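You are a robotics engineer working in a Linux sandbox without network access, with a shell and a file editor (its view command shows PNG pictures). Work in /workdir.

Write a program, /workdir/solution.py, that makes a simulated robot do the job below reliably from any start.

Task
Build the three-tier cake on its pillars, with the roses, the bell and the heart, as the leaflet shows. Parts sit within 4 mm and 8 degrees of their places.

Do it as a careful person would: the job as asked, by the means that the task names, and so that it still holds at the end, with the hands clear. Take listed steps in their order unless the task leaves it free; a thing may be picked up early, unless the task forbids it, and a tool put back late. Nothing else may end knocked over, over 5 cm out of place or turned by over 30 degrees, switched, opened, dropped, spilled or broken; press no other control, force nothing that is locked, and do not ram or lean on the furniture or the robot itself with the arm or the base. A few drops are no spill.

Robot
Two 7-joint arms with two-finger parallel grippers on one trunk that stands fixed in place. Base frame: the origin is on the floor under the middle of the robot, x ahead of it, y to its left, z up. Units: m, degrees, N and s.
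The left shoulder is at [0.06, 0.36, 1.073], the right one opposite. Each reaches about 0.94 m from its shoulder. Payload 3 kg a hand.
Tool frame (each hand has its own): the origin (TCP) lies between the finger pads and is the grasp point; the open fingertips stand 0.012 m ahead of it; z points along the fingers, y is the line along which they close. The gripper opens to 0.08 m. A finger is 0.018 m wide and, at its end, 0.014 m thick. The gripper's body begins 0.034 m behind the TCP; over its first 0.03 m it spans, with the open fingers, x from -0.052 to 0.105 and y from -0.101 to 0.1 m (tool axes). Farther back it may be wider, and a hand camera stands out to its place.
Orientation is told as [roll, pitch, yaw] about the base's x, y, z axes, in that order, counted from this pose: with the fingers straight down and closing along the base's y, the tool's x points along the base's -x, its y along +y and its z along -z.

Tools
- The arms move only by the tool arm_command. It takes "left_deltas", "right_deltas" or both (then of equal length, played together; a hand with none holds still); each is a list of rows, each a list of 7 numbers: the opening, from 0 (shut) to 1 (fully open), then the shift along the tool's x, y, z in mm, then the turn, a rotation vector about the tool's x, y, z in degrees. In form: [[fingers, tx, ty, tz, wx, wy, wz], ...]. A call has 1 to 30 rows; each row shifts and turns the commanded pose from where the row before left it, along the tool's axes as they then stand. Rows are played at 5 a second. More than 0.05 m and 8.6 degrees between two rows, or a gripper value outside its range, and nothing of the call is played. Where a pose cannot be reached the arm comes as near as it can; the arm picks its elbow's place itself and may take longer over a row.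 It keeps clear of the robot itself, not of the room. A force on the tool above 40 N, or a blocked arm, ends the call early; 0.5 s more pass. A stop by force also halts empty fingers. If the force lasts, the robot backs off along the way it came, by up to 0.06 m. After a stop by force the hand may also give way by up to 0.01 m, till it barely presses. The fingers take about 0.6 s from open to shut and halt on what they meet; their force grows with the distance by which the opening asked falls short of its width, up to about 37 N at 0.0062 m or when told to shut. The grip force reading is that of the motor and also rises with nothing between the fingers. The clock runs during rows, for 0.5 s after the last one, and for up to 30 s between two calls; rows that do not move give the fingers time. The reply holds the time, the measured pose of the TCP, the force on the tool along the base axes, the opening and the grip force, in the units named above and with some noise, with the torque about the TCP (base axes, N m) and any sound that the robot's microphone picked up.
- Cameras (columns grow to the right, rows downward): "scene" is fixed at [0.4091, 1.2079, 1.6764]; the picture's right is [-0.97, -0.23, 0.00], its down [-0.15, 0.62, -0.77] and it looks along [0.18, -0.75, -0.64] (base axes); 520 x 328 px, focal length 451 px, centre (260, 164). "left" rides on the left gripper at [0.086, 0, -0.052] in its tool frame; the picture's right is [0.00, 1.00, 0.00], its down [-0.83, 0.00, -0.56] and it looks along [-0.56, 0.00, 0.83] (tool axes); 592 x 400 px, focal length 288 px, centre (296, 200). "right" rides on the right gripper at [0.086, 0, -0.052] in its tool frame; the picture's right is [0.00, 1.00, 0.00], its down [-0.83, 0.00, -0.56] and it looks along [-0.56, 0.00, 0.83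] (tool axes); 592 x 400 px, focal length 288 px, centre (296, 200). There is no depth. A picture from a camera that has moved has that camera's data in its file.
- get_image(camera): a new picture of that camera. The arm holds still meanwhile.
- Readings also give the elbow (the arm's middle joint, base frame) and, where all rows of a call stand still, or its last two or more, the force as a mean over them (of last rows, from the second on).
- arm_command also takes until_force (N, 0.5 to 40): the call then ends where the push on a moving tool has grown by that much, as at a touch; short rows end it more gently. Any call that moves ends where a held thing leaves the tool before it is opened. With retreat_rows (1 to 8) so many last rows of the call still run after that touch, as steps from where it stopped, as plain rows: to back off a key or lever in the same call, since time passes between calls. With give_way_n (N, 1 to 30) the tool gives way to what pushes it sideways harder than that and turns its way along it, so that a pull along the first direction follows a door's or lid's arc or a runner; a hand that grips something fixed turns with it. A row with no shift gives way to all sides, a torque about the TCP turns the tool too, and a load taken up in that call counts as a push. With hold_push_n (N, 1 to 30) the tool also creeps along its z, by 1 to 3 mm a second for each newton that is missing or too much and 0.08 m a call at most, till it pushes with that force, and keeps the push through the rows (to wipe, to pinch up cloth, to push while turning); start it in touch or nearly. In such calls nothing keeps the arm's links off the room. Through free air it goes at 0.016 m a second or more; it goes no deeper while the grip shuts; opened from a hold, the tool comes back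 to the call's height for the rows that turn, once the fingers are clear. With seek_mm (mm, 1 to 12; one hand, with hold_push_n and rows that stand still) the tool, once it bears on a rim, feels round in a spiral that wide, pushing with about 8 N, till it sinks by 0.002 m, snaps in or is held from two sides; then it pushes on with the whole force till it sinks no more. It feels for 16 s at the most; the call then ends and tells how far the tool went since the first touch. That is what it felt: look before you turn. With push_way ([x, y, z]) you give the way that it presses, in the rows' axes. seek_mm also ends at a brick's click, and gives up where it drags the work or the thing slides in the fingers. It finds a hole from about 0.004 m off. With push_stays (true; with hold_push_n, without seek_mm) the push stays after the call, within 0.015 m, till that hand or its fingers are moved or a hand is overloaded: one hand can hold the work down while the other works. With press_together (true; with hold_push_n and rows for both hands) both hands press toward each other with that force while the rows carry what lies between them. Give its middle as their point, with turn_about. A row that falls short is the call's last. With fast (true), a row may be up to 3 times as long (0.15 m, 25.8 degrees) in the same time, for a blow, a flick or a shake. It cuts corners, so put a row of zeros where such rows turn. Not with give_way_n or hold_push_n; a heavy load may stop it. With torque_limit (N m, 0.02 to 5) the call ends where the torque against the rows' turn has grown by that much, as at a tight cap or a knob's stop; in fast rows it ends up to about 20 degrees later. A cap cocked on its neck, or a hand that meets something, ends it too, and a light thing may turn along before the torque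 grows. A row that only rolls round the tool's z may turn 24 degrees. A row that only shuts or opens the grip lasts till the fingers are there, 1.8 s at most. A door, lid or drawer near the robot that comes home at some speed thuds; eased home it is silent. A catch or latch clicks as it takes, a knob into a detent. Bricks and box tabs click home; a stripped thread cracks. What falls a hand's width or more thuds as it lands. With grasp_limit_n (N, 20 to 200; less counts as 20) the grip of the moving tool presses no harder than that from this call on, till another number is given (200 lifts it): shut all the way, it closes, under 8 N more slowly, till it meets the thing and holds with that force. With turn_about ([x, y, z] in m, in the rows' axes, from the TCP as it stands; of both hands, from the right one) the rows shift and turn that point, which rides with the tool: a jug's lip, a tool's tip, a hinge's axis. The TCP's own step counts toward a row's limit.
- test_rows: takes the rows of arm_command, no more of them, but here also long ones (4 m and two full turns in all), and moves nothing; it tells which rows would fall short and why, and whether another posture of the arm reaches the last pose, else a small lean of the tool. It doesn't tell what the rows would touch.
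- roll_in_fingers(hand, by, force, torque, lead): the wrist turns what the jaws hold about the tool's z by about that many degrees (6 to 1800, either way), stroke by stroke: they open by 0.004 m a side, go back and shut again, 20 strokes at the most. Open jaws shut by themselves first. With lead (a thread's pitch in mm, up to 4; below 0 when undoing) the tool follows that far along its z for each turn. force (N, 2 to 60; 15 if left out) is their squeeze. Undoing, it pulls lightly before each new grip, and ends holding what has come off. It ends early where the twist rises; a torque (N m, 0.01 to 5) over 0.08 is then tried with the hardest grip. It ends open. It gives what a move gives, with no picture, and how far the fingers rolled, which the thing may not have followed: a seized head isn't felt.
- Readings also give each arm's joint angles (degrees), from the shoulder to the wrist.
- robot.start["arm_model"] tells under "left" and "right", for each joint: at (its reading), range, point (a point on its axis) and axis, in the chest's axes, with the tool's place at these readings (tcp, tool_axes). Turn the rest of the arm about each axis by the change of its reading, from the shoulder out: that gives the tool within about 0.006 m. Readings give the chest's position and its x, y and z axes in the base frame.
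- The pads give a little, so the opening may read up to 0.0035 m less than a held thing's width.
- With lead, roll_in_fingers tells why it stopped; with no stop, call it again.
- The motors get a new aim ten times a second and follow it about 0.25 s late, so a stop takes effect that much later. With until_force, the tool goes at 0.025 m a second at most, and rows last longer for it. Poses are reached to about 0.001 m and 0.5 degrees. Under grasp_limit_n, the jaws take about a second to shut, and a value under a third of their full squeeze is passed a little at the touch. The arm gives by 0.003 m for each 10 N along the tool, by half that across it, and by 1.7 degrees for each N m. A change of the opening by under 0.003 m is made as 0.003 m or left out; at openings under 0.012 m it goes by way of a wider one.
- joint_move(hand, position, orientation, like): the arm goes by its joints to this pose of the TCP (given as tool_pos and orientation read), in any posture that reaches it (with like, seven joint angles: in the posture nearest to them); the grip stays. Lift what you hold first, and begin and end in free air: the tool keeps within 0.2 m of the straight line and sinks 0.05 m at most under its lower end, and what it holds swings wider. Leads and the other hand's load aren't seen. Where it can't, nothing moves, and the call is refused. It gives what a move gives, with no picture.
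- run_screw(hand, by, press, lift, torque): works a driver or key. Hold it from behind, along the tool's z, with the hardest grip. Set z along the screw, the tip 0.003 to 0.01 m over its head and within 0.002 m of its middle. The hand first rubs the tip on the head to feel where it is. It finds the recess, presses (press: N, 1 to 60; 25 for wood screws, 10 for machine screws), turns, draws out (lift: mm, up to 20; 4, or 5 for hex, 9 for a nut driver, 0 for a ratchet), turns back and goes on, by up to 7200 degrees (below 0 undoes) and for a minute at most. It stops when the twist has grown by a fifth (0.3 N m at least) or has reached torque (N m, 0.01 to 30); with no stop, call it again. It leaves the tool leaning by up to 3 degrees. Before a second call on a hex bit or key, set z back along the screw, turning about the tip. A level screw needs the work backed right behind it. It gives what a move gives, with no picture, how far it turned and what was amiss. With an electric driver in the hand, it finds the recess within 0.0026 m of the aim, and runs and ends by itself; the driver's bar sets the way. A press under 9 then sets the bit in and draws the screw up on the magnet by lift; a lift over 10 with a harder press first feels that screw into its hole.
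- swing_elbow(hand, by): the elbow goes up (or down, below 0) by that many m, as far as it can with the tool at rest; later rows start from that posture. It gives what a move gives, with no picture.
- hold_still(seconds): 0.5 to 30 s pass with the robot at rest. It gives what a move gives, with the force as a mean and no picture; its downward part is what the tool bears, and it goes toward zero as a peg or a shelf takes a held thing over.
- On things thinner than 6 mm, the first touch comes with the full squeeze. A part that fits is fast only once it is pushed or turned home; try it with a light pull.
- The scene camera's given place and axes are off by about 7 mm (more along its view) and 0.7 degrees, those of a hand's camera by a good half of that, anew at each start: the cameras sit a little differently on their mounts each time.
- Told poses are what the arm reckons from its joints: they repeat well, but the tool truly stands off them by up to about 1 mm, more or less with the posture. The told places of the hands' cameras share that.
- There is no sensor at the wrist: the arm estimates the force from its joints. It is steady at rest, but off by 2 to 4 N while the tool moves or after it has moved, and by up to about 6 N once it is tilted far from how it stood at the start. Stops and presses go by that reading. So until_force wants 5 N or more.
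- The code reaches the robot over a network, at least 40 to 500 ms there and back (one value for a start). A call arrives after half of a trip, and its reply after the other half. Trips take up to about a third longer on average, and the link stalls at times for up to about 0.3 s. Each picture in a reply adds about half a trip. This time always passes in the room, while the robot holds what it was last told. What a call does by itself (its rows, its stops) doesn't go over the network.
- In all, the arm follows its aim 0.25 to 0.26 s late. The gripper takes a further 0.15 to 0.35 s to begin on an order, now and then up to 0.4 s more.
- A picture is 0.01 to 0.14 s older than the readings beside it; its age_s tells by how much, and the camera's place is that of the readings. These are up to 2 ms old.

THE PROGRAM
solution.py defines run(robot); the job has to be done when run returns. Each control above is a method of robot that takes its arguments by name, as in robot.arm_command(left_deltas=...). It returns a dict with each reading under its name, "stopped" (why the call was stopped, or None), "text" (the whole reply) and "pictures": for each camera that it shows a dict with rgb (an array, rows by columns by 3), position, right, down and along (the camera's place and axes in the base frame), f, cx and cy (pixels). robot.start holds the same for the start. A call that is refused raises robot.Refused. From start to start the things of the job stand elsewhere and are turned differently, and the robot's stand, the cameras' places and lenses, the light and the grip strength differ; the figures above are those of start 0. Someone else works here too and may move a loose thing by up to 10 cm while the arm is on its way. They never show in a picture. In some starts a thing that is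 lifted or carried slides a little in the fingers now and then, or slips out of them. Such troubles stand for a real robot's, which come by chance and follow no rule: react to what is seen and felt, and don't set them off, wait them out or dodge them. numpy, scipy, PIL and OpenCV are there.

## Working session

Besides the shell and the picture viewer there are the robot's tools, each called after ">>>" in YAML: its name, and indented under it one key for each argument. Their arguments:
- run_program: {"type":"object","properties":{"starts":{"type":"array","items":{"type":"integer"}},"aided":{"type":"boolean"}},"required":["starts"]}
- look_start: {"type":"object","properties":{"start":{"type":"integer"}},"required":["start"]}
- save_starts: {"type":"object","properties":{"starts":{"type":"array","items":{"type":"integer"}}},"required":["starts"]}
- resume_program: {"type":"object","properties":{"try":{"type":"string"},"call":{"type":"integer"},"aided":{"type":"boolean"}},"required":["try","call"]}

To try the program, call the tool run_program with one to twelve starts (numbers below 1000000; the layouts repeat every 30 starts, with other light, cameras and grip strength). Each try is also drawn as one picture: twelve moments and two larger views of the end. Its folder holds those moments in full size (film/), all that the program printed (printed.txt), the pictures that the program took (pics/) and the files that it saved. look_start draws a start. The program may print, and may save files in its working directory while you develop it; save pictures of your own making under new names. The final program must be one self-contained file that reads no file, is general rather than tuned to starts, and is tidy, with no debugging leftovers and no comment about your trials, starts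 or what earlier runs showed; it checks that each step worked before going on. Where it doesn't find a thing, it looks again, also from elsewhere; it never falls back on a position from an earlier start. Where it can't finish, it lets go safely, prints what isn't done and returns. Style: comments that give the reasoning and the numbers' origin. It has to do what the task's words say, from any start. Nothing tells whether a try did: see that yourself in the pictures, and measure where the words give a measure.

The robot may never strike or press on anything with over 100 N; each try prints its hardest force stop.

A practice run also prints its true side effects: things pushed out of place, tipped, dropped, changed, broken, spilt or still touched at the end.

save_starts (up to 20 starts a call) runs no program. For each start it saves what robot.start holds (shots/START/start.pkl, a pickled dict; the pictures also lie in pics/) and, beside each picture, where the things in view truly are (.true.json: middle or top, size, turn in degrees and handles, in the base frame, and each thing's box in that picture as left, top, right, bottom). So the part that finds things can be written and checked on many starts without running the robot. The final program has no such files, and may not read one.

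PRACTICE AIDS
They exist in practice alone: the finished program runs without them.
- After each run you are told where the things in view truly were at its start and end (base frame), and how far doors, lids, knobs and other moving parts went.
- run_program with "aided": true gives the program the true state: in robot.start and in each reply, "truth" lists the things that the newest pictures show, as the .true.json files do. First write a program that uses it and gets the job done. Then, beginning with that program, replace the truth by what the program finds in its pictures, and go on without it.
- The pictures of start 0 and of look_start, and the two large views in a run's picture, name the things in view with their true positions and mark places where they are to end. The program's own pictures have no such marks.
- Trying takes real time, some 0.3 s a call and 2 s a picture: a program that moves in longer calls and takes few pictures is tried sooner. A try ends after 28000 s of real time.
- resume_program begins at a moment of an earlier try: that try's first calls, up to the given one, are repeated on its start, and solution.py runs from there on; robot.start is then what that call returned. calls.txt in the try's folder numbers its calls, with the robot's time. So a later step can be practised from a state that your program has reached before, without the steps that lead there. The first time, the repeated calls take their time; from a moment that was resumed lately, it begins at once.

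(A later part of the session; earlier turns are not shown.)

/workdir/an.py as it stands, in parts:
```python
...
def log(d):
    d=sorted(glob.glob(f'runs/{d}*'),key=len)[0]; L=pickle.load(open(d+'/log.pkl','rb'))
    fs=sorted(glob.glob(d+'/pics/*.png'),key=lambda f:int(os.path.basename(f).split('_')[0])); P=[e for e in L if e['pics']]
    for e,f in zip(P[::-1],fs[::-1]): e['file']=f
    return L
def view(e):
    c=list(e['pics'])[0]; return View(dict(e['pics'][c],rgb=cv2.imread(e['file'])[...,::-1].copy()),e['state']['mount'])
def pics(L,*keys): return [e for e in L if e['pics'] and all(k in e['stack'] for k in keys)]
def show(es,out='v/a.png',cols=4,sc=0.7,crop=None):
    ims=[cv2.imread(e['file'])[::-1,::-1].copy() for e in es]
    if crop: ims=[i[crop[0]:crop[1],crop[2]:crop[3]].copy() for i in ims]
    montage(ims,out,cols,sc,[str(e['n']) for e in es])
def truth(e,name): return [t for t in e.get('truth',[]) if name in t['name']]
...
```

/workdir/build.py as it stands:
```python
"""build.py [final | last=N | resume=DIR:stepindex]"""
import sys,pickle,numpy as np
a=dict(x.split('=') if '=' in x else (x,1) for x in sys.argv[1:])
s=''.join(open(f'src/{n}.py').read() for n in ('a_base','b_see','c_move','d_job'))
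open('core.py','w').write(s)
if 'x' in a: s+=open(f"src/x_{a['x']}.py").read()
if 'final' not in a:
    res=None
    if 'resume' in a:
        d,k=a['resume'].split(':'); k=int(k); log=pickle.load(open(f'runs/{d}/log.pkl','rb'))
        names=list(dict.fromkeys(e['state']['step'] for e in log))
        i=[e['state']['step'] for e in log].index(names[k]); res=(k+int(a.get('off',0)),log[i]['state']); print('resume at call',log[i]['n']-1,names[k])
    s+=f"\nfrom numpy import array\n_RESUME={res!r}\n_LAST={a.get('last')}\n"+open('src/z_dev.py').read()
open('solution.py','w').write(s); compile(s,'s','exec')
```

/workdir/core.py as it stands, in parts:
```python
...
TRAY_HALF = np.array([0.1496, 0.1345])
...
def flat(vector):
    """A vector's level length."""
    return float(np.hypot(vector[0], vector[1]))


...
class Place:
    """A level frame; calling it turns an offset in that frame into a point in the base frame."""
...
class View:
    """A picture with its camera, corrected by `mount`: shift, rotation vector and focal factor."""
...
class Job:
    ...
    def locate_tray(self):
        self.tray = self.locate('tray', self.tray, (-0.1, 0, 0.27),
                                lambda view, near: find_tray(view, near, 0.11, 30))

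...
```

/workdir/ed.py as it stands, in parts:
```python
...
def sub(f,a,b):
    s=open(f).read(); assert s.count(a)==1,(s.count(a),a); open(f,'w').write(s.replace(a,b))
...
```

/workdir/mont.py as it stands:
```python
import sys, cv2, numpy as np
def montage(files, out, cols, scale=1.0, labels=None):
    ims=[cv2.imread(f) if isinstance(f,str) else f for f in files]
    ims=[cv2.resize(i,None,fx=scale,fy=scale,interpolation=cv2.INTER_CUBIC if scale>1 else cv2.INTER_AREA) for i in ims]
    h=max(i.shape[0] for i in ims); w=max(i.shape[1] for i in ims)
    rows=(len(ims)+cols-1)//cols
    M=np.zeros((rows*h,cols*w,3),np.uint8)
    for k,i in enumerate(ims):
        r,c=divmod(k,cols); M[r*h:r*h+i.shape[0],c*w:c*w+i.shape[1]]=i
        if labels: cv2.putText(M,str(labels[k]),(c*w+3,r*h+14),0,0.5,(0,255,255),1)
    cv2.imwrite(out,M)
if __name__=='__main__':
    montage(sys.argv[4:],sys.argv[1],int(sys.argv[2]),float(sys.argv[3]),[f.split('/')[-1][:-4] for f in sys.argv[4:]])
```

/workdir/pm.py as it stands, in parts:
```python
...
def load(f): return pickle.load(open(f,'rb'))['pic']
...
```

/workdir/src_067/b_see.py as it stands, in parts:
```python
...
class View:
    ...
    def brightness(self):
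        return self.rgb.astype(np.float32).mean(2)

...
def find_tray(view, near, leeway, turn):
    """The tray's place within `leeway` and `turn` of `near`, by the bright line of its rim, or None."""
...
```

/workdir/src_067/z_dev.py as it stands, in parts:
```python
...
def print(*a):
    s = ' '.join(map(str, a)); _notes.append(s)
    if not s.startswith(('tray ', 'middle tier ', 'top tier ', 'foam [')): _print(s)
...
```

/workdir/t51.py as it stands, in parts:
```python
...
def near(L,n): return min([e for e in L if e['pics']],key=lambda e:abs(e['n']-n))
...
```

```bash
cd /workdir; grep -n "TRAY\|def find_tray" -n src/*.py | head -40; sed -n '/^def find_tray/,/^def /p' src/b_see.py; sed -n '/    def feel/,/    def /p' src/c_move.py; ls runs/068_start122 | head; python3 - <<'E'
from an import *
import sys,core; sys.modules['solution']=core
L=log('068_start122')
es=pics(L,'locate_tray')
for e in es: print(e['n'],e['stack'][:4])
show(es,cols=3,sc=0.9)
for e in L:
    if 'move_tray' in e['stack'] and e['call']!='get_image':
        t=e['state'].get('tray')
        print(e['n'],e['stack'][0],np.round(e['left_tool_pos'],4),e['left_width'],t)
E
```

```text
src/a_base.py:72:TRAY_HALF = np.array([0.1496, 0.1345])
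src/a_base.py:73:TRAY_RIM = 0.012
src/b_see.py:318:def find_tray(view, near, leeway, turn):
src/b_see.py:323:        plan, grid = view.plan(brightness, Place(around, yaw), TRAY_HALF[0] + leeway + 0.01, cell)
src/b_see.py:325:        sides = np.round((TRAY_HALF - 0.0013) / cell).astype(int)    # the wall is 2.6 mm thick
src/c_move.py:321:    while tray.gap(TRAY_HALF, cake) < BOARD_RADIUS + room:
src/d_job.py:143:        self.tray = Place(at_height(cake.at + [0, 0.32, 0], self.table + TRAY_RIM), 0)
src/d_job.py:380:                Block(self.tray.raised(RISER + MIDDLE.height - TRAY_RIM), TRAY_HALF, 0)]
src/d_job.py:532:            return tray(0.0013 - TRAY_HALF[0], -0.1045 * beside_middle, 0.0065 + lift), axes
def find_tray(view, near, leeway, turn):
    """The tray's place within `leeway` and `turn` of `near`, by the bright line of its rim, or None."""
    brightness = np.log(view.brightness() + 10)

    def best(around, yaw, leeway, cell):
        plan, grid = view.plan(brightness, Place(around, yaw), TRAY_HALF[0] + leeway + 0.01, cell)
        middle, spread = len(plan) // 2, round(leeway / cell)
        sides = np.round((TRAY_HALF - 0.0013) / cell).astype(int)    # the wall is 2.6 mm thick
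        score = []
        for axis in (0, 1):
            image = plan if axis == 0 else plan.T
            # A line that is brighter than what lies 4 mm to both sides of it.
            beside = np.maximum(*(np.roll(image, way * round(0.004 / cell), 0) for way in (1, -1)))
            line = cv2.blur(np.clip(image - beside, 0, 0.3), (2 * sides[1 - axis] - round(0.02 / cell) | 1, 1))
            for way in (1, -1):
                side = np.roll(line, way * sides[axis], 0)[(slice(middle - spread, middle + spread + 1),) * 2]
                score.append(side if axis == 0 else side.T)
        total = np.sqrt(np.maximum(score, 0)).mean(0) ** 2    # four faint sides beat one bright one
        i, j = np.unravel_index(np.argmax(total), total.shape)
        return total[i, j], yaw, grid[middle - spread + i, middle - spread + j]

    def search(around, yaws, leeway, cell):
        return max((best(around, yaw, leeway, cell) for yaw in yaws), key=lambda found: found[0])

    _, yaw, centre = search(near.at, near.yaw + np.arange(-turn, turn + 0.1, 1.0), leeway, 0.002)
    score, yaw, centre = search(centre, yaw + np.arange(-1.2, 1.3, 0.2), 0.004, 0.001)
    return Place(centre, yaw) if score > 0.04 else None


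    def feel(self, pose, step, force=6):
        """Moves to the pose unless something is in the way; says whether it got there.

        The force is only estimated from the joints, so a stop counts once it comes again on the spot.
        """
        for _ in range(4):
            before = self.at
            if not self.play(self.rows([pose], step), until_force=force):
                return self.is_at(pose)
            if np.linalg.norm(self.at - before) < 0.0015 or np.linalg.norm(self.force) > 1.5 * force:
                break
        return self.is_at(pose, 0.002)

    def grip(self, opening, **options):
calls.txt
film
film.png
log.pkl
notes.txt
pics
printed.txt
solution.py
198 ['look', 'locate', 'locate_tray', 'bring_tray']
200 ['look', 'locate', 'locate_tray', 'bring_tray']
208 ['look', 'locate', 'locate_tray', 'move_tray']
446 ['look', 'locate', 'locate_tray', 'bring_tray']
452 ['look', 'locate', 'locate_tray', 'move_tray']
458 ['look', 'locate', 'locate_tray', 'move_tray']
464 ['look', 'locate', 'locate_tray', 'move_tray']
471 ['look', 'locate', 'locate_tray', 'move_tray']
201 move [0.649  0.4447 0.7833] 0.0251 (array([0.8066, 0.533 , 0.7521]), -5.800000000000001)
202 feel [0.6493 0.4445 0.7588] 0.0248 (array([0.8066, 0.533 , 0.7521]), -5.800000000000001)
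203 grip [0.6487 0.4443 0.7589] 0.0027 (array([0.8066, 0.533 , 0.7521]), -5.800000000000001)
204 slide [0.5119 0.2681 0.7591] 0.0027 (array([0.8066, 0.533 , 0.7521]), -5.800000000000001)
205 grip [0.5118 0.2682 0.759 ] 0.0259 (array([0.573 , 0.4389, 0.7521]), 35.0)
206 move [0.512  0.2687 0.7883] 0.0259 (array([0.573 , 0.4389, 0.7521]), 35.0)
207 move [0.491  0.3807 1.0218] 0.0259 (array([0.573 , 0.4389, 0.7521]), 35.0)
447 move [0.4431 0.3472 0.7852] 0.0254 (array([0.5657, 0.4302, 0.7521]), 34.6)
448 feel [0.4428 0.3472 0.7647] 0.0254 (array([0.5657, 0.4302, 0.7521]), 34.6)
449 feel [0.4429 0.3472 0.7644] 0.0254 (array([0.5657, 0.4302, 0.7521]), 34.6)
450 move [0.4428 0.3468 0.7938] 0.0254 (array([0.5657, 0.4302, 0.7521]), 34.6)
451 move [0.484  0.3744 1.0228] 0.0254 (array([0.5657, 0.4302, 0.7521]), 34.6)
453 move [0.4429 0.3451 0.7835] 0.0254 (array([0.5657, 0.4302, 0.7521]), 34.6)
454 feel [0.4445 0.3458 0.7644] 0.0254 (array([0.5657, 0.4302, 0.7521]), 34.6)
455 feel [0.4439 0.3457 0.7643] 0.0254 (array([0.5657, 0.4302, 0.7521]), 34.6)
456 move [0.4433 0.3455 0.7943] 0.0254 (array([0.5657, 0.4302, 0.7521]), 34.6)
457 move [0.4834 0.3726 1.0221] 0.0254 (array([0.5657, 0.4302, 0.7521]), 34.6)
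459 move [0.4432 0.3458 0.7838] 0.0254 (array([0.5657, 0.4302, 0.7521]), 34.800000000000004)
460 feel [0.4441 0.3459 0.7641] 0.0254 (array([0.5657, 0.4302, 0.7521]), 34.800000000000004)
461 feel [0.4436 0.3456 0.7644] 0.0254 (array([0.5657, 0.4302, 0.7521]), 34.800000000000004)
462 move [0.444  0.346  0.7934] 0.0254 (array([0.5657, 0.4302, 0.7521]), 34.800000000000004)
463 move [0.4843 0.3739 1.0226] 0.0254 (array([0.5657, 0.4302, 0.7521]), 34.800000000000004)
465 move [0.4438 0.3462 0.7832] 0.0254 (array([0.5657, 0.4302, 0.7521]), 34.800000000000004)
466 feel [0.4437 0.3457 0.7611] 0.0251 (array([0.5657, 0.4302, 0.7521]), 34.800000000000004)
467 grip [0.4448 0.3462 0.7601] 0.0 (array([0.5657, 0.4302, 0.7521]), 34.800000000000004)
468 grip [0.4453 0.346  0.7622] 0.0257 (array([0.5657, 0.4302, 0.7521]), 34.800000000000004)
469 move [0.444  0.3456 0.7884] 0.0259 (array([0.5657, 0.4302, 0.7521]), 34.800000000000004)
470 move [0.4832 0.3731 1.0226] 0.0259 (array([0.5657, 0.4302, 0.7521]), 34.800000000000004)
```

View /workdir/v/a.png

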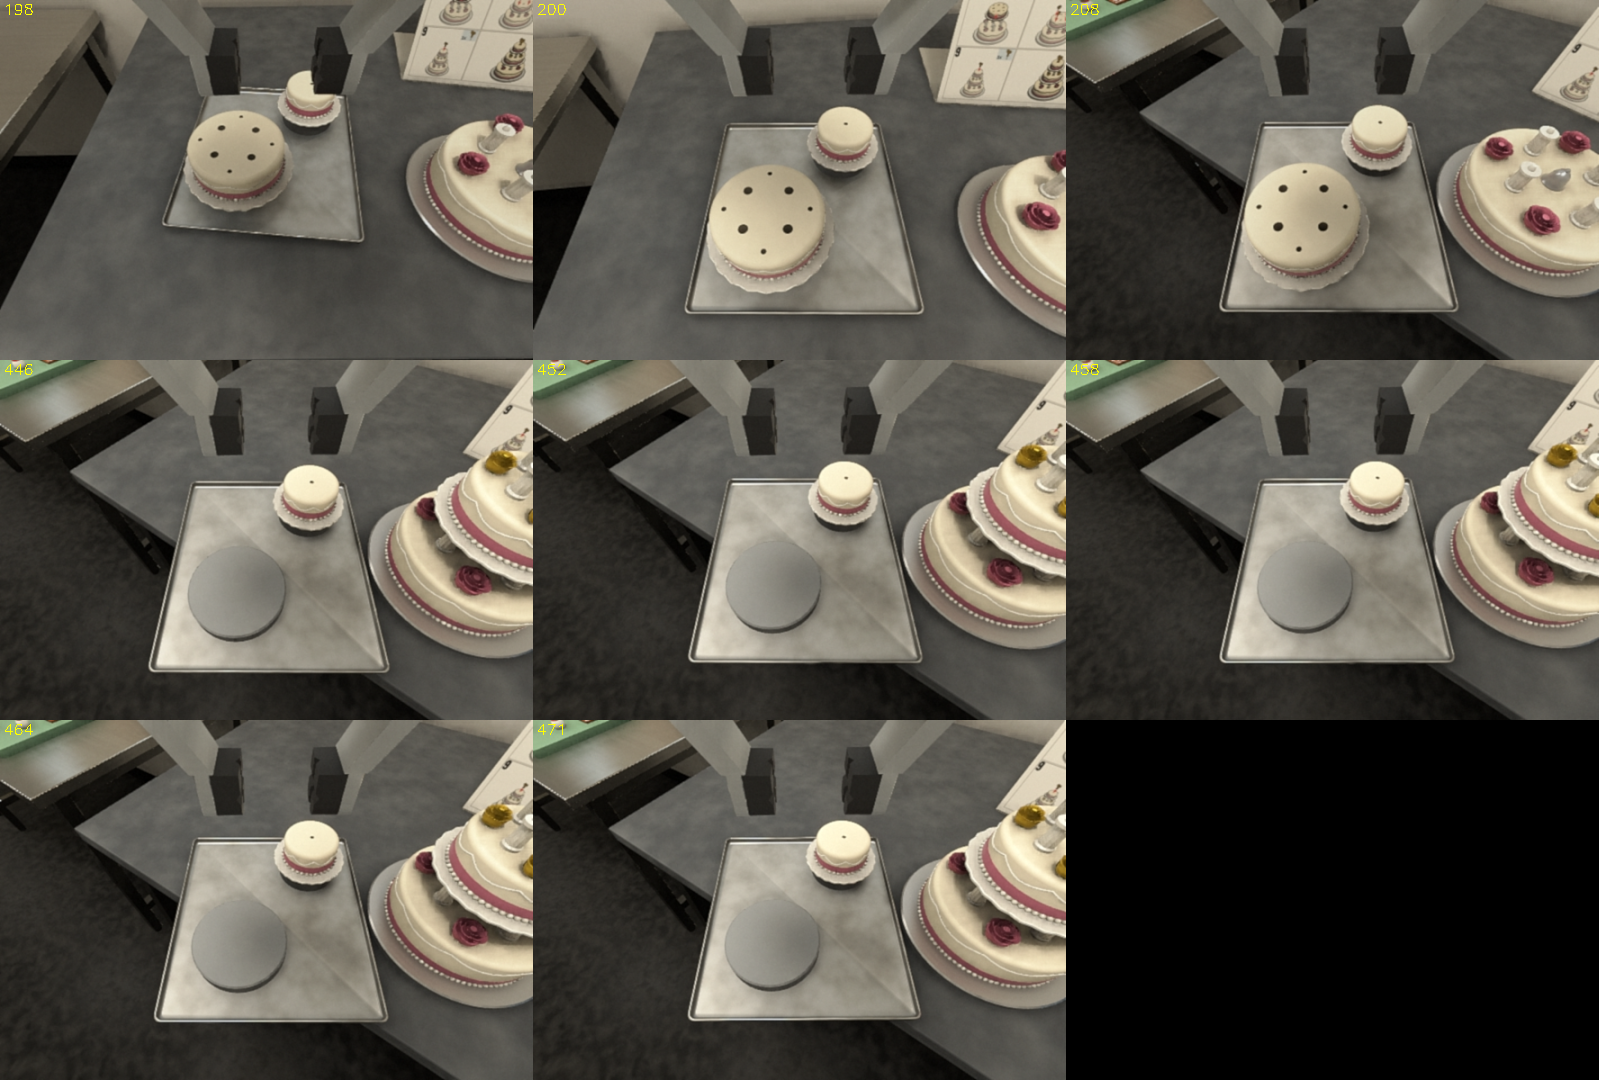

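```bash
cd /workdir; cat > t72.py <<'E'
from an import *
import sys,core; sys.modules['solution']=core
L=log('068_start122')
es=pics(L,'locate_tray')
ims=[]
for e in [es[2],es[3]]:
    v=view(e); at,yaw=e['state']['tray']; near=Place(at,yaw)
    f=find_tray(v,near,0.11,30); print(e['n'],at,yaw,f.at,f.yaw)
    plan,grid=v.plan(v.brightness(),f,0.18,0.0005)
    im=cv2.cvtColor(np.clip(plan,0,255).astype(np.uint8),cv2.COLOR_GRAY2BGR)
    m=len(im)//2; s=np.round((TRAY_HALF-0.0013)/0.0005).astype(int)
    for a in (1,-1):
        for b in (1,-1):
            cv2.circle(im,(m+b*s[1],m+a*s[0]),3,(0,0,255),1)
        cv2.circle(im,(m,m+a*s[0]),3,(0,0,255),1);cv2.circle(im,(m+a*s[1],m),3,(0,0,255),1)
    ims.append(im)
cv2.imwrite('v/a.png',np.hstack(ims))
E
python3 t72.py; sed -n '/    def plan/,/    def /p' src/b_see.py; cat runs/068_start122/notes.txt | cut -c1-400 | head -40
```

```text
208 [0.573  0.4389 0.7521] 35.0 [0.5747 0.4364 0.7521] 34.6
446 [0.5747 0.4364 0.7521] 34.6 [0.5657 0.4302 0.7521] 34.6
    def plan(self, image, place, half, cell):
        """The image as if seen from straight above, on the level square about `place`.

        Rows run along the place's x. Also gives each cell's point; unseen cells are black.
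        """
        steps = np.arange(-round(half / cell), round(half / cell) + 1) * cell
        grid = place.at + steps[:, None, None] * heading(place.yaw) \
            + steps[None, :, None] * heading(place.yaw + 90)
        pixels = np.clip(self.pixels(grid), -10, 1e4).astype(np.float32)
        return cv2.remap(image, pixels[..., 0], pixels[..., 1], cv2.INTER_LINEAR), grid

    def brightness(self):
centre middle tier [[-1.1, -0.2], [-1.1, -0.2], [-1.0, -0.2], [-0.7, 0.1], [-0.6, 0.1]]
The short pillar has slipped at the lift and is taken again.
  395 ['set_part', 'set_short_pillars'] short pillar stopped in row 7 (left hand): the held thing left the tool; the comman [-2. -1. -1.]
The short pillar has slipped at the lift and is taken again.
  424 ['set_part', 'set_short_pillars'] short pillar stopped in row 7 (left hand): the held thing left the tool; the comman [-2.  0. -1.]
The short pillar has slipped at the lift and is taken again.
Stopped: the tray could not be moved. Not done: the top tier, the heart, putting the tray back, putting the foam back, taking the hand away
```

View /workdir/v/a.png

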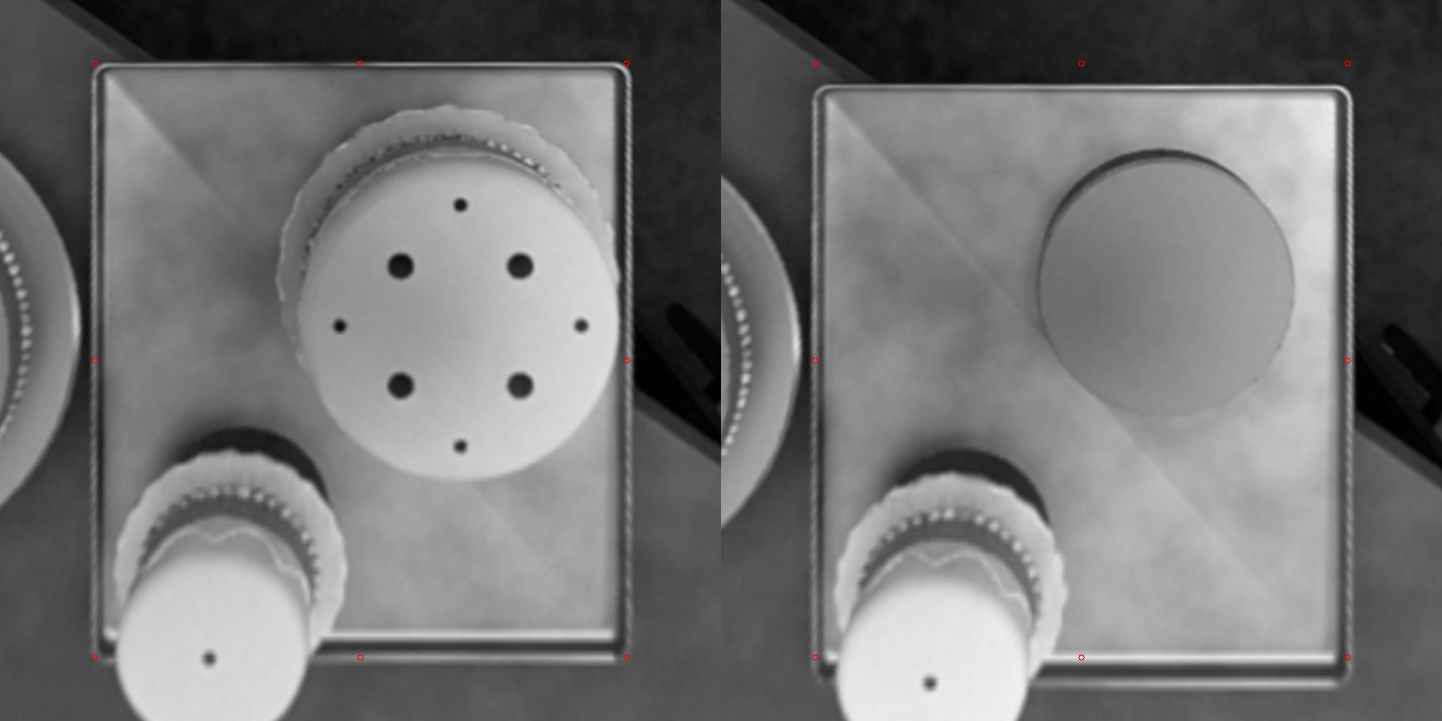

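```bash
cd /workdir; ls -d runs/*/log.pkl | wc -l; ls -d runs/*/log.pkl | cut -d/ -f2 | cut -d_ -f1 | uniq -c | tr '\n' ' '; nproc; cat > t73.py <<'E'
from an import *
import sys,core; sys.modules['solution']=core
D=[]
for d in sorted(glob.glob('runs/0[4-6]*/log.pkl')):
    d=d.split('/')[1]
    try: L=log(d)
    except Exception as x: print(d,x); continue
    for e in pics(L,'locate_tray'):
        if 'file' not in e or not e['state'].get('tray'): continue
        t=truth(e,'tray')
        D.append(dict(d=d,n=e['n'],file=e['file'],pic=e['pics']['left'],mount=e['state']['mount'],near=e['state']['tray'],truth=t[0] if t else None,stack=e['stack']))
print(len(D),sum(x['truth'] is not None for x in D))
print([x['truth'] for x in D if x['truth']][:2])
pickle.dump(D,open('trays.pkl','wb'))
E
python3 t73.py
```

```text
155
      1 022       1 023       1 024       4 026       4 032      12 033       3 035      12 036       3 037      12 038      12 039       8 040       2 041       1 042      12 043       1 045       4 046       6 047       6 048       1 049      12 050       1 051       1 052       1 053       1 054       1 055       1 056       1 057       1 058       1 059       2 062       1 064       1 065      12 066      12 068 2
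173 0
[]
```

```bash
cd /workdir; cat src/z_dev.py | head -60; python3 - <<'E'
from an import *
import sys,core; sys.modules['solution']=core
L=log('066_start')
for e in pics(L,'locate_tray')[:3]:
    print(e['n'],[t['name'] for t in e.get('truth',[])])
import json
f=sorted(glob.glob('shots/*/pics/*scene*.true.json'))[0]
print([t['name'] for t in json.load(open(f))] if isinstance(json.load(open(f)),list) else json.load(open(f)).keys())
import collections
D=pickle.load(open('trays.pkl','rb'))
print(collections.Counter(x['d'][:3] for x in D))
E
df -h /workdir | tail -1
```

```text
# ======== development hooks ========
import pickle as _pk, sys as _sys, traceback as _tb
_run = run
_print = print; _notes = []
def print(*a):
    s = ' '.join(map(str, a)); _notes.append(s)
    if not s.startswith(('tray ', 'middle tier ', 'top tier ', 'foam [')): _print(s)
class _Spy:
    def __init__(s, robot):
        s._r = robot; s.start = robot.start; s.Refused = robot.Refused; s.log = []; s.n = 0; s.job = None
    def __getattr__(s, name):
        f = getattr(s._r, name)
        def call(**kw):
            s.n += 1
            fr = _sys._getframe(1); st = []
            while fr and fr.f_code.co_name != 'run':
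                if fr.f_code.co_name not in ('<lambda>', 'play', 'call', 'send'): st.append(f'{fr.f_code.co_name}')
                fr = fr.f_back
            rep = f(**kw); j = s.job
            e = {k: v for k, v in rep.items() if k != 'pictures'}
            e.update(n=s.n, call=name, stack=st, kw=kw, pics={c: {k: v for k, v in p.items() if k != 'rgb'} for c, p in rep.get('pictures', {}).items()})
            if j:
                e['state'] = {k: ((v.at, v.yaw) if isinstance(v, Place) else v) for k, v in vars(j).items() if isinstance(v, (Place, float, np.ndarray, str, int))}
                e['hand'] = (j.left.at, j.left.axes, j.left.width)
                fr = _sys._getframe(1); e['loc'] = {}
                while fr and fr.f_code.co_name != 'run':
                    if 'cradle' in fr.f_locals: c = fr.f_locals['cradle']; e['cradle'] = (tuple(c.hold), c.aims)
                    for k in ('part', 'slot', 'hole', 'tier', 'lean'):
                        if k in fr.f_locals and k not in e['loc']:
                            v = fr.f_locals[k]; e['loc'][k] = v.name if hasattr(v, 'name') else v
                    fr = fr.f_back
            s.log.append(e)
            if rep.get('stopped') and 'feel' not in st and 'enter' not in st: print(' ', s.n, st[1:3], e.get('loc', {}).get('part', ''), rep['stopped'][:70], np.round(rep.get('left_force', 0)))
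            return rep
        return call
_init = Job.__init__
def _newinit(s, robot):
    _init(s, robot); robot.job = s
Job.__init__ = _newinit
_centre = Job.centre
def _newcentre(s, cradle, seat):
    seen = []
    def sight(tier, feet):
        r = Job.sight_tier(s, tier, feet); seen.append(((r[1].at - seat.at) * 1000).round(1)[:2].tolist()); return r
    s.sight_tier = sight
    try: _centre(s, cradle, seat)
    finally:
        del s.sight_tier; _notes.append(f'centre {cradle.tier.name} {seen}')
Job.centre = _newcentre
_steps = Job.steps
def _newsteps(s):
    steps = _steps(s)
    if _RESUME:
        for k, v in _RESUME[1].items(): setattr(s, k, Place(*v) if isinstance(v, tuple) else v)
        s.holes = BOTTOM_HOLES if s.holes[0, 0] > 0.03 else MIDDLE_HOLES
        s.left.opening = min(s.left.width, 0.08); s.left.first_posture = [6, 7, 5, 120, 0, 53, 11]; s.right.first_posture = [6, -20, 7, 137, 3, 62, 11]
        steps = steps[_RESUME[0]:]
        for k, p in ((2, BELL), (3, LARGE_ROSE), (4, LONG_PILLAR), (6, SMALL_ROSE), (7, SHORT_PILLAR)):
202 ['bottom cake tier', 'middle cake tier', 'top cake tier', 'large sugar rose', 'small sugar rose', 'short pillar', 'long pillar', 'large sugar rose', 'small sugar rose', 'short pillar', 'long pillar', 'large sugar rose', 'small sugar rose', 'short pillar', 'long pillar', 'large sugar rose']
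210 ['bottom cake tier', 'middle cake tier', 'top cake tier', 'large sugar rose', 'small sugar rose', 'short pillar', 'long pillar', 'large sugar rose', 'small sugar rose', 'short pillar', 'long pillar', 'large sugar rose', 'small sugar rose', 'short pillar', 'long pillar', 'large sugar rose']
417 ['bottom cake tier', 'middle cake tier', 'top cake tier', 'large sugar rose', 'small sugar rose', 'short pillar', 'long pillar', 'large sugar rose', 'small sugar rose', 'short pillar', 'long pillar', 'large sugar rose', 'small sugar rose', 'short pillar', 'long pillar', 'large sugar rose']
dict_keys(['time_s', 'things'])
Counter({'068': 95, '066': 59, '062': 15, '064': 2, '065': 2})
/dev/vda        252G  4.0G   78G   5% /
```

```bash
cd /workdir; cat > t74.py <<'E'
from an import *
import sys
D=pickle.load(open('trays.pkl','rb'))
def ridge_old(image,cell):
    beside = np.maximum(*(np.roll(image, way * round(0.004 / cell), 0) for way in (1, -1)))
    return np.clip(image - beside, 0, 0.3)
def ridge_hat(w,cap=0.3):
    def f(image,cell):
        n=round(w/cell)|1
        return np.clip(cv2.morphologyEx(image,cv2.MORPH_TOPHAT,np.ones((n,1))),0,cap)
    return f
def ft(view,near,leeway,turn,ridge,c0=0.002):
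    brightness = np.log(view.brightness() + 10).astype(np.float32)
    def best(around, yaw, leeway, cell):
        plan, grid = view.plan(brightness, Place(around, yaw), TRAY_HALF[0] + leeway + 0.01, cell)
        middle, spread = len(plan) // 2, round(leeway / cell)
        sides = np.round((TRAY_HALF - 0.0013) / cell).astype(int)
        score = []
        for axis in (0, 1):
            image = plan if axis == 0 else np.ascontiguousarray(plan.T)
            line = cv2.blur(ridge(image,cell), (2 * sides[1 - axis] - round(0.02 / cell) | 1, 1))
            for way in (1, -1):
                side = np.roll(line, way * sides[axis], 0)[(slice(middle - spread, middle + spread + 1),) * 2]
                score.append(side if axis == 0 else side.T)
        total = np.sqrt(np.maximum(score, 0)).mean(0) ** 2
        i, j = np.unravel_index(np.argmax(total), total.shape)
        t=total.copy(); k=round(0.005/cell); t[max(i-k,0):i+k+1,max(j-k,0):j+k+1]=0
        return total[i, j], yaw, grid[middle - spread + i, middle - spread + j], t.max(), [s[i,j] for s in score]
    def search(around, yaws, leeway, cell):
        return max((best(around, yaw, leeway, cell) for yaw in yaws), key=lambda found: found[0])
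    s0, yaw, centre,sec,_ = search(near.at, near.yaw + np.arange(-turn, turn + 0.1, 1.0), leeway, c0)
    score, yaw, centre,_,sides = search(centre, yaw + np.arange(-1.2, 1.3, 0.2), 0.004, 0.001)
    return Place(centre,yaw),score,sec/s0,sides
def vw(x): return View(dict(x['pic'],rgb=cv2.imread(x['file'])[...,::-1].copy()),x['mount'])
if __name__=='__main__':
    out=[]
    for x in D:
        v=vw(x); near=Place(*x['near'])
        out.append([ft(v,near,0.11,30,r) for r in (ridge_old,ridge_hat(0.006),ridge_hat(0.010))])
    pickle.dump([[(o[0].at,o[0].yaw,*o[1:]) for o in r] for r in out],open('t74.pkl','wb'))
    for k in range(3):
        print(k,'score',np.percentile([o[k][1] for o in out],[0,5,50,100]),'second',np.percentile([o[k][2] for o in out],[50,90,95,100]))
    for x,o in zip(D,out):
        d=[flat(o[0][0].at-o[k][0].at)*1000 for k in (1,2)]
        if max(d)>2.5 or max(q[2] for q in o)>0.88: print(x['d'],x['n'],np.round(d,1),[(round(q[1],3),round(q[2],2)) for q in o])
E
time python3 t74.py
```

```text
0 score [0.0753 0.1203 0.1786 0.2711] second [0.7326 0.9318 0.9567 0.9996]
1 score [0.1497 0.1677 0.2539 0.2991] second [0.6446 0.7767 0.9104 0.9744]
2 score [0.1558 0.1748 0.2551 0.2991] second [0.6705 0.8187 0.8588 0.9748]
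062_start102 400 [11. 11.] [(np.float32(0.118), np.float32(0.98)), (np.float32(0.253), np.float32(0.73)), (np.float32(0.254), np.float32(0.69))]
062_start102 409 [0. 0.] [(np.float32(0.135), np.float32(0.96)), (np.float32(0.237), np.float32(0.75)), (np.float32(0.24), np.float32(0.77))]
062_start102 497 [0. 0.] [(np.float32(0.225), np.float32(0.93)), (np.float32(0.273), np.float32(0.76)), (np.float32(0.274), np.float32(0.77))]
064_start102 11 [0. 0.] [(np.float32(0.147), np.float32(0.91)), (np.float32(0.238), np.float32(0.7)), (np.float32(0.245), np.float32(0.69))]
066_start102 418 [1. 1.] [(np.float32(0.183), np.float32(0.91)), (np.float32(0.247), np.float32(0.71)), (np.float32(0.248), np.float32(0.74))]
066_start14 206 [1. 1.] [(np.float32(0.09), np.float32(0.89)), (np.float32(0.15), np.float32(0.94)), (np.float32(0.162), np.float32(0.97))]
066_start14 409 [1. 1.] [(np.float32(0.129), np.float32(0.89)), (np.float32(0.249), np.float32(0.73)), (np.float32(0.251), np.float32(0.72))]
066_start14 418 [11. 11.] [(np.float32(0.116), np.float32(0.95)), (np.float32(0.237), np.float32(0.73)), (np.float32(0.241), np.float32(0.73))]
066_start3 426 [1. 1.] [(np.float32(0.188), np.float32(0.89)), (np.float32(0.246), np.float32(0.69)), (np.float32(0.252), np.float32(0.77))]
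066_start36 424 [0. 0.] [(np.float32(0.128), np.float32(0.96)), (np.float32(0.208), np.float32(0.76)), (np.float32(0.209), np.float32(0.77))]
066_start52 209 [12. 12.] [(np.float32(0.121), np.float32(0.96)), (np.float32(0.254), np.float32(0.92)), (np.float32(0.254), np.float32(0.73))]
066_start52 414 [0. 0.] [(np.float32(0.139), np.float32(0.9)), (np.float32(0.171), np.float32(0.95)), (np.float32(0.18), np.float32(0.91))]
066_start52 420 [0. 0.] [(np.float32(0.131), np.float32(0.94)), (np.float32(0.167), np.float32(0.97)), (np.float32(0.175), np.float32(0.93))]
066_start57 194 [0. 0.] [(np.float32(0.134), np.float32(0.93)), (np.float32(0.155), np.float32(0.94)), (np.float32(0.156), np.float32(0.93))]
066_start57 412 [12. 12.] [(np.float32(0.152), np.float32(0.97)), (np.float32(0.244), np.float32(0.75)), (np.float32(0.244), np.float32(0.82))]
066_start95 418 [11. 11.] [(np.float32(0.124), np.float32(0.9)), (np.float32(0.257), np.float32(0.84)), (np.float32(0.258), np.float32(0.71))]
068_start120 409 [1. 1.] [(np.float32(0.131), np.float32(0.9)), (np.float32(0.226), np.float32(0.73)), (np.float32(0.226), np.float32(0.79))]
068_start120 495 [1. 1.] [(np.float32(0.217), np.float32(0.92)), (np.float32(0.283), np.float32(0.65)), (np.float32(0.283), np.float32(0.68))]
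068_start121 429 [1.4 1.4] [(np.float32(0.157), np.float32(0.89)), (np.float32(0.247), np.float32(0.67)), (np.float32(0.249), np.float32(0.72))]
068_start122 446 [12. 12.] [(np.float32(0.132), np.float32(0.95)), (np.float32(0.226), np.float32(0.89)), (np.float32(0.235), np.float32(0.68))]
068_start122 452 [11. 11.] [(np.float32(0.135), np.float32(0.92)), (np.float32(0.233), np.float32(0.83)), (np.float32(0.233), np.float32(0.92))]
068_start122 458 [12. 11.] [(np.float32(0.144), np.float32(0.97)), (np.float32(0.234), np.float32(0.78)), (np.float32(0.242), np.float32(0.86))]
068_start122 464 [11. 11.] [(np.float32(0.145), np.float32(0.91)), (np.float32(0.256), np.float32(0.69)), (np.float32(0.257), np.float32(0.76))]
068_start122 471 [0.  0.2] [(np.float32(0.159), np.float32(0.89)), (np.float32(0.249), np.float32(0.71)), (np.float32(0.255), np.float32(0.78))]
068_start123 496 [1. 1.] [(np.float32(0.174), np.float32(1.0)), (np.float32(0.267), np.float32(0.8)), (np.float32(0.267), np.float32(0.85))]
068_start123 512 [3. 3.] [(np.float32(0.147), np.float32(0.49)), (np.float32(0.21), np.float32(0.49)), (np.float32(0.21), np.float32(0.5))]
068_start124 548 [0. 0.] [(np.float32(0.188), np.float32(0.91)), (np.float32(0.25), np.float32(0.75)), (np.float32(0.251), np.float32(0.77))]
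068_start125 201 [1. 1.] [(np.float32(0.173), np.float32(0.94)), (np.float32(0.265), np.float32(0.68)), (np.float32(0.266), np.float32(0.72))]
068_start125 399 [12. 12.] [(np.float32(0.133), np.float32(0.95)), (np.float32(0.246), np.float32(0.96)), (np.float32(0.248), np.float32(0.73))]
068_start125 495 [10.1 10.1] [(np.float32(0.148), np.float32(0.93)), (np.float32(0.286), np.float32(0.91)), (np.float32(0.289), np.float32(0.86))]
068_start126 205 [11.  0.] [(np.float32(0.119), np.float32(0.94)), (np.float32(0.258), np.float32(0.71)), (np.float32(0.174), np.float32(0.96))]
068_start126 401 [1. 1.] [(np.float32(0.119), np.float32(0.89)), (np.float32(0.167), np.float32(0.91)), (np.float32(0.177), np.float32(0.85))]
068_start126 486 [0. 0.] [(np.float32(0.19), np.float32(0.89)), (np.float32(0.285), np.float32(0.76)), (np.float32(0.286), np.float32(0.66))]
068_start127 416 [11. 11.] [(np.float32(0.124), np.float32(0.91)), (np.float32(0.241), np.float32(0.84)), (np.float32(0.242), np.float32(0.82))]
068_start128 415 [12. 12.] [(np.float32(0.143), np.float32(1.0)), (np.float32(0.248), np.float32(0.73)), (np.float32(0.248), np.float32(0.64))]
068_start128 514 [12. 12.] [(np.float32(0.158), np.float32(0.99)), (np.float32(0.292), np.float32(0.75)), (np.float32(0.294), np.float32(0.69))]
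068_start129 512 [10. 10.] [(np.float32(0.179), np.float32(0.98)), (np.float32(0.291), np.float32(0.77)), (np.float32(0.293), np.float32(0.8))]
068_start130 496 [10. 10.] [(np.float32(0.173), np.float32(0.94)), (np.float32(0.293), np.float32(0.73)), (np.float32(0.295), np.float32(0.76))]
068_start130 504 [11. 11.] [(np.float32(0.161), np.float32(0.9)), (np.float32(0.283), np.float32(0.84)), (np.float32(0.285), np.float32(0.79))]
068_start131 213 [11. 11.] [(np.float32(0.115), np.float32(0.89)), (np.float32(0.25), np.float32(0.91)), (np.float32(0.251), np.float32(0.93))]
068_start131 496 [0. 0.] [(np.float32(0.151), np.float32(0.91)), (np.float32(0.185), np.float32(0.94)), (np.float32(0.195), np.float32(0.89))]
068_start131 504 [1. 1.] [(np.float32(0.18), np.float32(0.9)), (np.float32(0.274), np.float32(0.71)), (np.float32(0.274), np.float32(0.76))]
real	4m8.574s
user	3m43.629s
sys	0m28.060s
```

```bash
cd /workdir; cat > t75.py <<'E'
from an import *
import sys
from t74 import D,vw
def ft(view,near,leeway,turn,w=0.008,cap=0.3,power=0.5,fine=0.016,sm=3):
    brightness = np.log(view.brightness() + 10).astype(np.float32)
    def best(around, yaw, leeway, cell):
        plan, grid = view.plan(brightness, Place(around, yaw), TRAY_HALF[0] + leeway + 0.01, cell)
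        middle, spread = len(plan) // 2, round(leeway / cell)
        sides = np.round((TRAY_HALF - 0.0013) / cell).astype(int)
        score = []
        for axis in (0, 1):
            image = plan if axis == 0 else np.ascontiguousarray(plan.T)
            r=np.clip(cv2.morphologyEx(image,cv2.MORPH_TOPHAT,np.ones((round(w/cell)|1,1))),0,cap)
            line = cv2.blur(r, (2 * sides[1 - axis] - round(0.02 / cell) | 1, sm if cell<0.0015 else 1))
            for way in (1, -1):
                side = np.roll(line, way * sides[axis], 0)[(slice(middle - spread, middle + spread + 1),) * 2]
                score.append(side if axis == 0 else side.T)
        total = np.exp(np.log(np.maximum(score,0)+0.01).mean(0)) if power==0 else np.sqrt(np.maximum(score, 0)).mean(0) ** 2
        i, j = np.unravel_index(np.argmax(total), total.shape)
        t=total.copy(); k=round(0.005/cell); t[max(i-k,0):i+k+1,max(j-k,0):j+k+1]=0
        return total[i, j], yaw, grid[middle - spread + i, middle - spread + j], t.max(), [s[i,j] for s in score]
    def search(around, yaws, leeway, cell):
        return max((best(around, yaw, leeway, cell) for yaw in yaws), key=lambda found: found[0])
    s0, yaw, c0,sec,_ = search(near.at, near.yaw + np.arange(-turn, turn + 0.1, 1.0), leeway, 0.002)
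    score, yaw, centre,sec,sides = search(c0, yaw + np.arange(-1.2, 1.3, 0.2), fine, 0.001)
    return centre,yaw,score,sec/score,sides,flat(centre-c0)
if __name__=='__main__':
    from multiprocessing import Pool
    V=[dict(power=0,sm=1),dict(power=0,sm=3)]
    def f(x):
        v=vw(x); return [ft(v,Place(*x['near']),0.11,30,**k) for k in V]
    cv2.setNumThreads(1)
    out=Pool(2).map(f,D)
    pickle.dump(out,open('t75.pkl','wb'))
    ref=pickle.load(open('t74.pkl','rb'))
    for k in range(len(V)):
        print(k,'score',np.percentile([o[k][2] for o in out],[0,5,50,100]),'second',np.percentile([o[k][3] for o in out],[50,90,95,100]),'minside',np.percentile([min(o[k][4]) for o in out],[0,5,50]))
    for x,o,r in zip(D,out,ref):
        d=[flat(q[0]-r[1][0])*1000 for q in o]
        if max(d)>2.5 or max(q[3] for q in o)>0.78 or max(q[5] for q in o)>0.005: print(x['d'],x['n'],np.round(d,1),[(round(float(q[2]),3),round(float(q[3]),2),round(q[5]*1000)) for q in o],np.round(o[0][4],2))
E
time python3 t75.py
```

```text
0 score [0.1269 0.1954 0.2629 0.3091] second [0.553  0.6319 0.6559 0.8843] minside [0.0045 0.1115 0.1811]
1 score [0.1072 0.1602 0.2097 0.2728] second [0.5992 0.7023 0.7265 0.9255] minside [0.0015 0.1002 0.1616]
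066_start14 206 [10.1 10.1] [(0.221, 0.66, 1), (0.18, 0.72, 1)] [0.29 0.11 0.21 0.29]
066_start52 414 [11. 12.] [(0.265, 0.61, 1), (0.202, 0.72, 2)] [0.29 0.17 0.3  0.3 ]
066_start52 420 [11. 12.] [(0.246, 0.63, 1), (0.194, 0.72, 2)] [0.21 0.17 0.3  0.3 ]
066_start57 194 [0. 0.] [(0.127, 0.88, 0), (0.107, 0.93, 0)] [0.   0.19 0.28 0.3 ]
066_start57 210 [0. 1.] [(0.259, 0.72, 0), (0.218, 0.79, 1)] [0.24 0.18 0.3  0.3 ]
066_start57 412 [0. 1.] [(0.251, 0.71, 1), (0.207, 0.79, 1)] [0.22 0.18 0.3  0.29]
066_start57 418 [0. 0.] [(0.258, 0.69, 0), (0.196, 0.84, 0)] [0.23 0.18 0.29 0.3 ]
068_start126 401 [11. 12.] [(0.267, 0.6, 1), (0.199, 0.69, 2)] [0.28 0.18 0.29 0.3 ]
068_start131 496 [10. 11.] [(0.295, 0.61, 1), (0.208, 0.73, 0)] [0.3  0.3  0.3  0.25]
real	1m25.070s
user	2m33.313s
sys	0m10.224s
```

```bash
cd /workdir; cat > t76.py <<'E'
from t75 import *
out=pickle.load(open('t75.pkl','rb'))
ims=[]
for x,o in zip(D,out):
    if (x['d'],x['n']) in [('066_start14',206),('066_start52',414),('066_start57',194),('068_start126',401),('068_start131',496),('068_start122',446)]:
        v=vw(x); f=Place(o[0][0],o[0][1])
        plan,grid=v.plan(v.brightness(),f,0.17,0.0007)
        im=cv2.cvtColor(np.clip(plan,0,255).astype(np.uint8),cv2.COLOR_GRAY2BGR)
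        m=len(im)//2; s=np.round((TRAY_HALF-0.0013)/0.0007).astype(int)
        for a in (1,-1):
            for b in (1,-1): cv2.circle(im,(m+b*s[1],m+a*s[0]),3,(0,0,255),1)
            cv2.circle(im,(m,m+a*s[0]),3,(0,0,255),1);cv2.circle(im,(m+a*s[1],m),3,(0,0,255),1)
        ims.append(im)
cv2.imwrite('v/a.png',np.vstack([np.hstack(ims[:3]),np.hstack(ims[3:])]))
# false finds: search where the tray is not
r=[]
for x in D[::9]:
    v=vw(x); near=Place(*x['near'])
    q=ft(v,Place(near.at+[0.0,0.17*(1 if len(r)%2 else -1),0],near.yaw),0.11,30,power=0,sm=1,fine=0.004); r.append(q[2])
print(np.round(sorted(r),3))
print(np.round(sorted(o[0][2] for o in out)[:8],3))
E
python3 t76.py
```

```text
[0.047 0.049 0.052 0.061 0.062 0.066 0.068 0.069 0.072 0.073 0.073 0.077 0.078 0.078 0.079 0.079 0.08  0.085 0.086 0.095]
[0.127 0.165 0.165 0.17  0.171 0.172 0.176 0.184]
```

View /workdir/v/a.png

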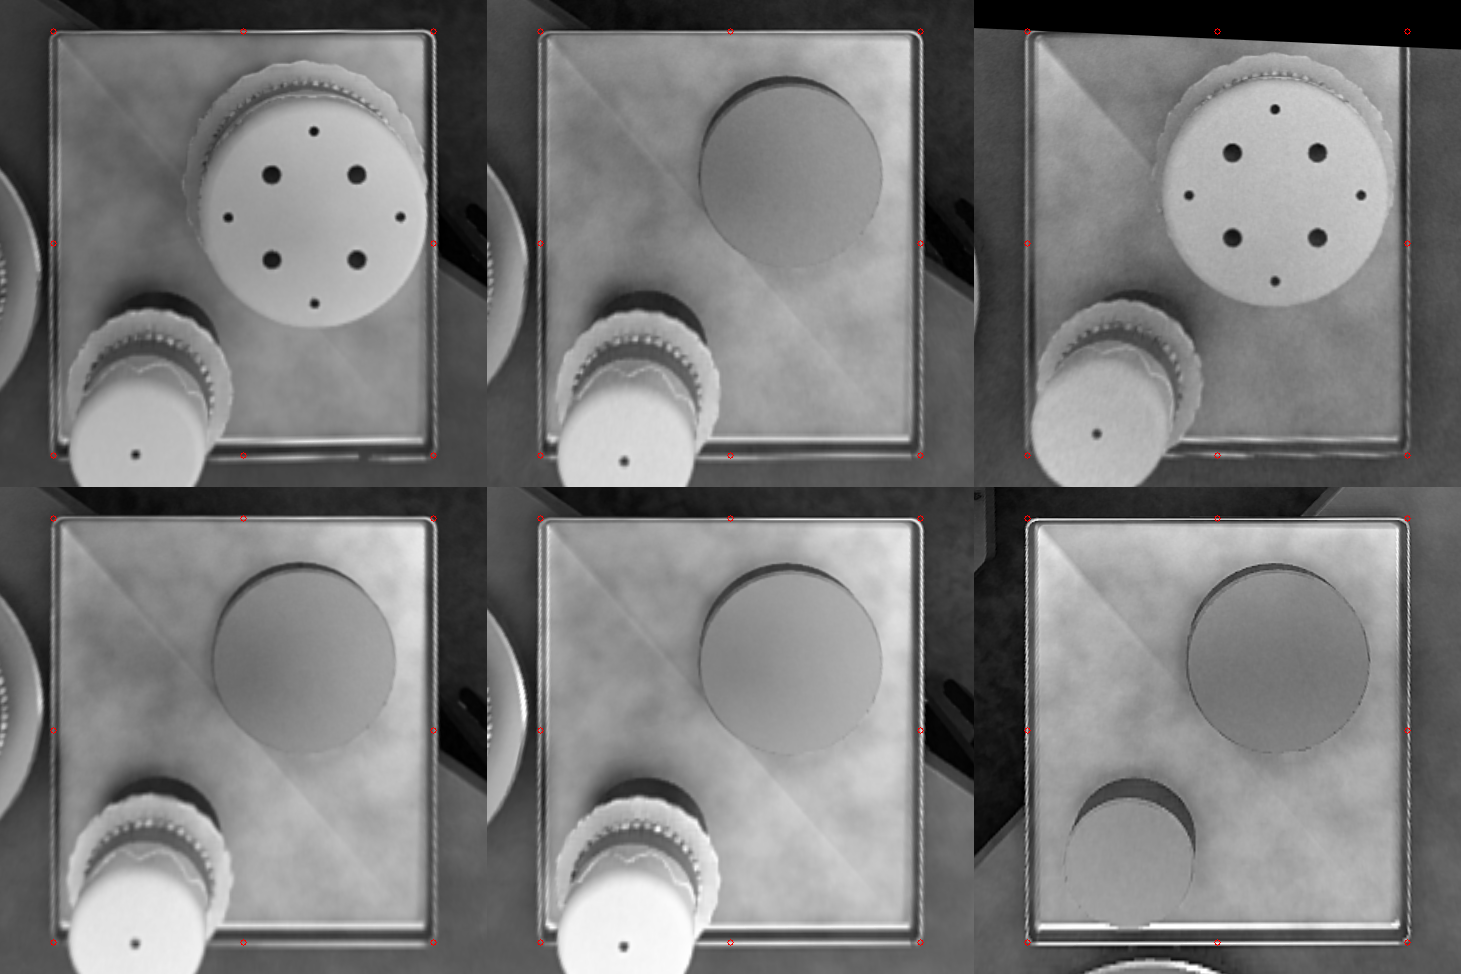

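```bash
cd /workdir; cat ed.py; python3 - <<'E'
from ed import *
sub(B,'''            # A line that is brighter than what lies 4 mm to both sides of it.
            beside = np.maximum(*(np.roll(image, way * round(0.004 / cell), 0) for way in (1, -1)))
            line = cv2.blur(np.clip(image - beside, 0, 0.3), (2 * sides[1 - axis] - round(0.02 / cell) | 1, 1))
''','''            # A line that has something darker within 4 mm on both sides of it.
            ridge = cv2.morphologyEx(image, cv2.MORPH_TOPHAT, np.ones((round(0.008 / cell) | 1, 1)))
            line = cv2.blur(np.minimum(ridge, 0.3), (2 * sides[1 - axis] - round(0.02 / cell) | 1, 1))
''')
sub(B,'''        total = np.sqrt(np.maximum(score, 0)).mean(0) ** 2    # four faint sides beat one bright one
''','''        # All four sides must show, as the foot of the far wall may glint more brightly than its rim.
        total = np.prod(np.add(score, 0.01), axis=0) ** 0.25
''')
sub(B,'''    return Place(centre, yaw) if score > 0.04 else None''','''    return Place(centre, yaw) if score > 0.1 else None    # a third of what four plain lines give''')
sub(D,'find_tray(view, near, 0.11, 30)','find_tray(view, near, 0.2, 30)')
E
python3 build.py >/dev/null; cat > t77.py <<'E'
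from t75 import *
import time
from multiprocessing import Pool
ref=pickle.load(open('t75.pkl','rb'))
def f(x):
    t=time.process_time(); p=find_tray(vw(x),Place(*x['near']),0.2,30); return p and (p.at,p.yaw,time.process_time()-t)
cv2.setNumThreads(1)
out=Pool(2).map(f,D)
print(sum(o is None for o in out),max(flat(o[0]-r[0][0]) for o,r in zip(out,ref) if o),max(abs(o[1]-r[0][1]) for o,r in zip(out,ref) if o),np.mean([o[2] for o in out if o]))
E
python3 t77.py
```

```text
A,B,C,D,Z=[f'/workdir/src/{n}.py' for n in ('a_base','b_see','c_move','d_job','z_dev')]
def sub(f,a,b):
    s=open(f).read(); assert s.count(a)==1,(s.count(a),a); open(f,'w').write(s.replace(a,b))
def between(f,a,b,new):
    s=open(f).read(); assert s.count(a)==1,(s.count(a),a); i=s.index(a); j=s.index(b,i+1) if b else len(s); open(f,'w').write(s[:i]+new+s[j:])
0 0.0 0.0 0.8557068159653181
```

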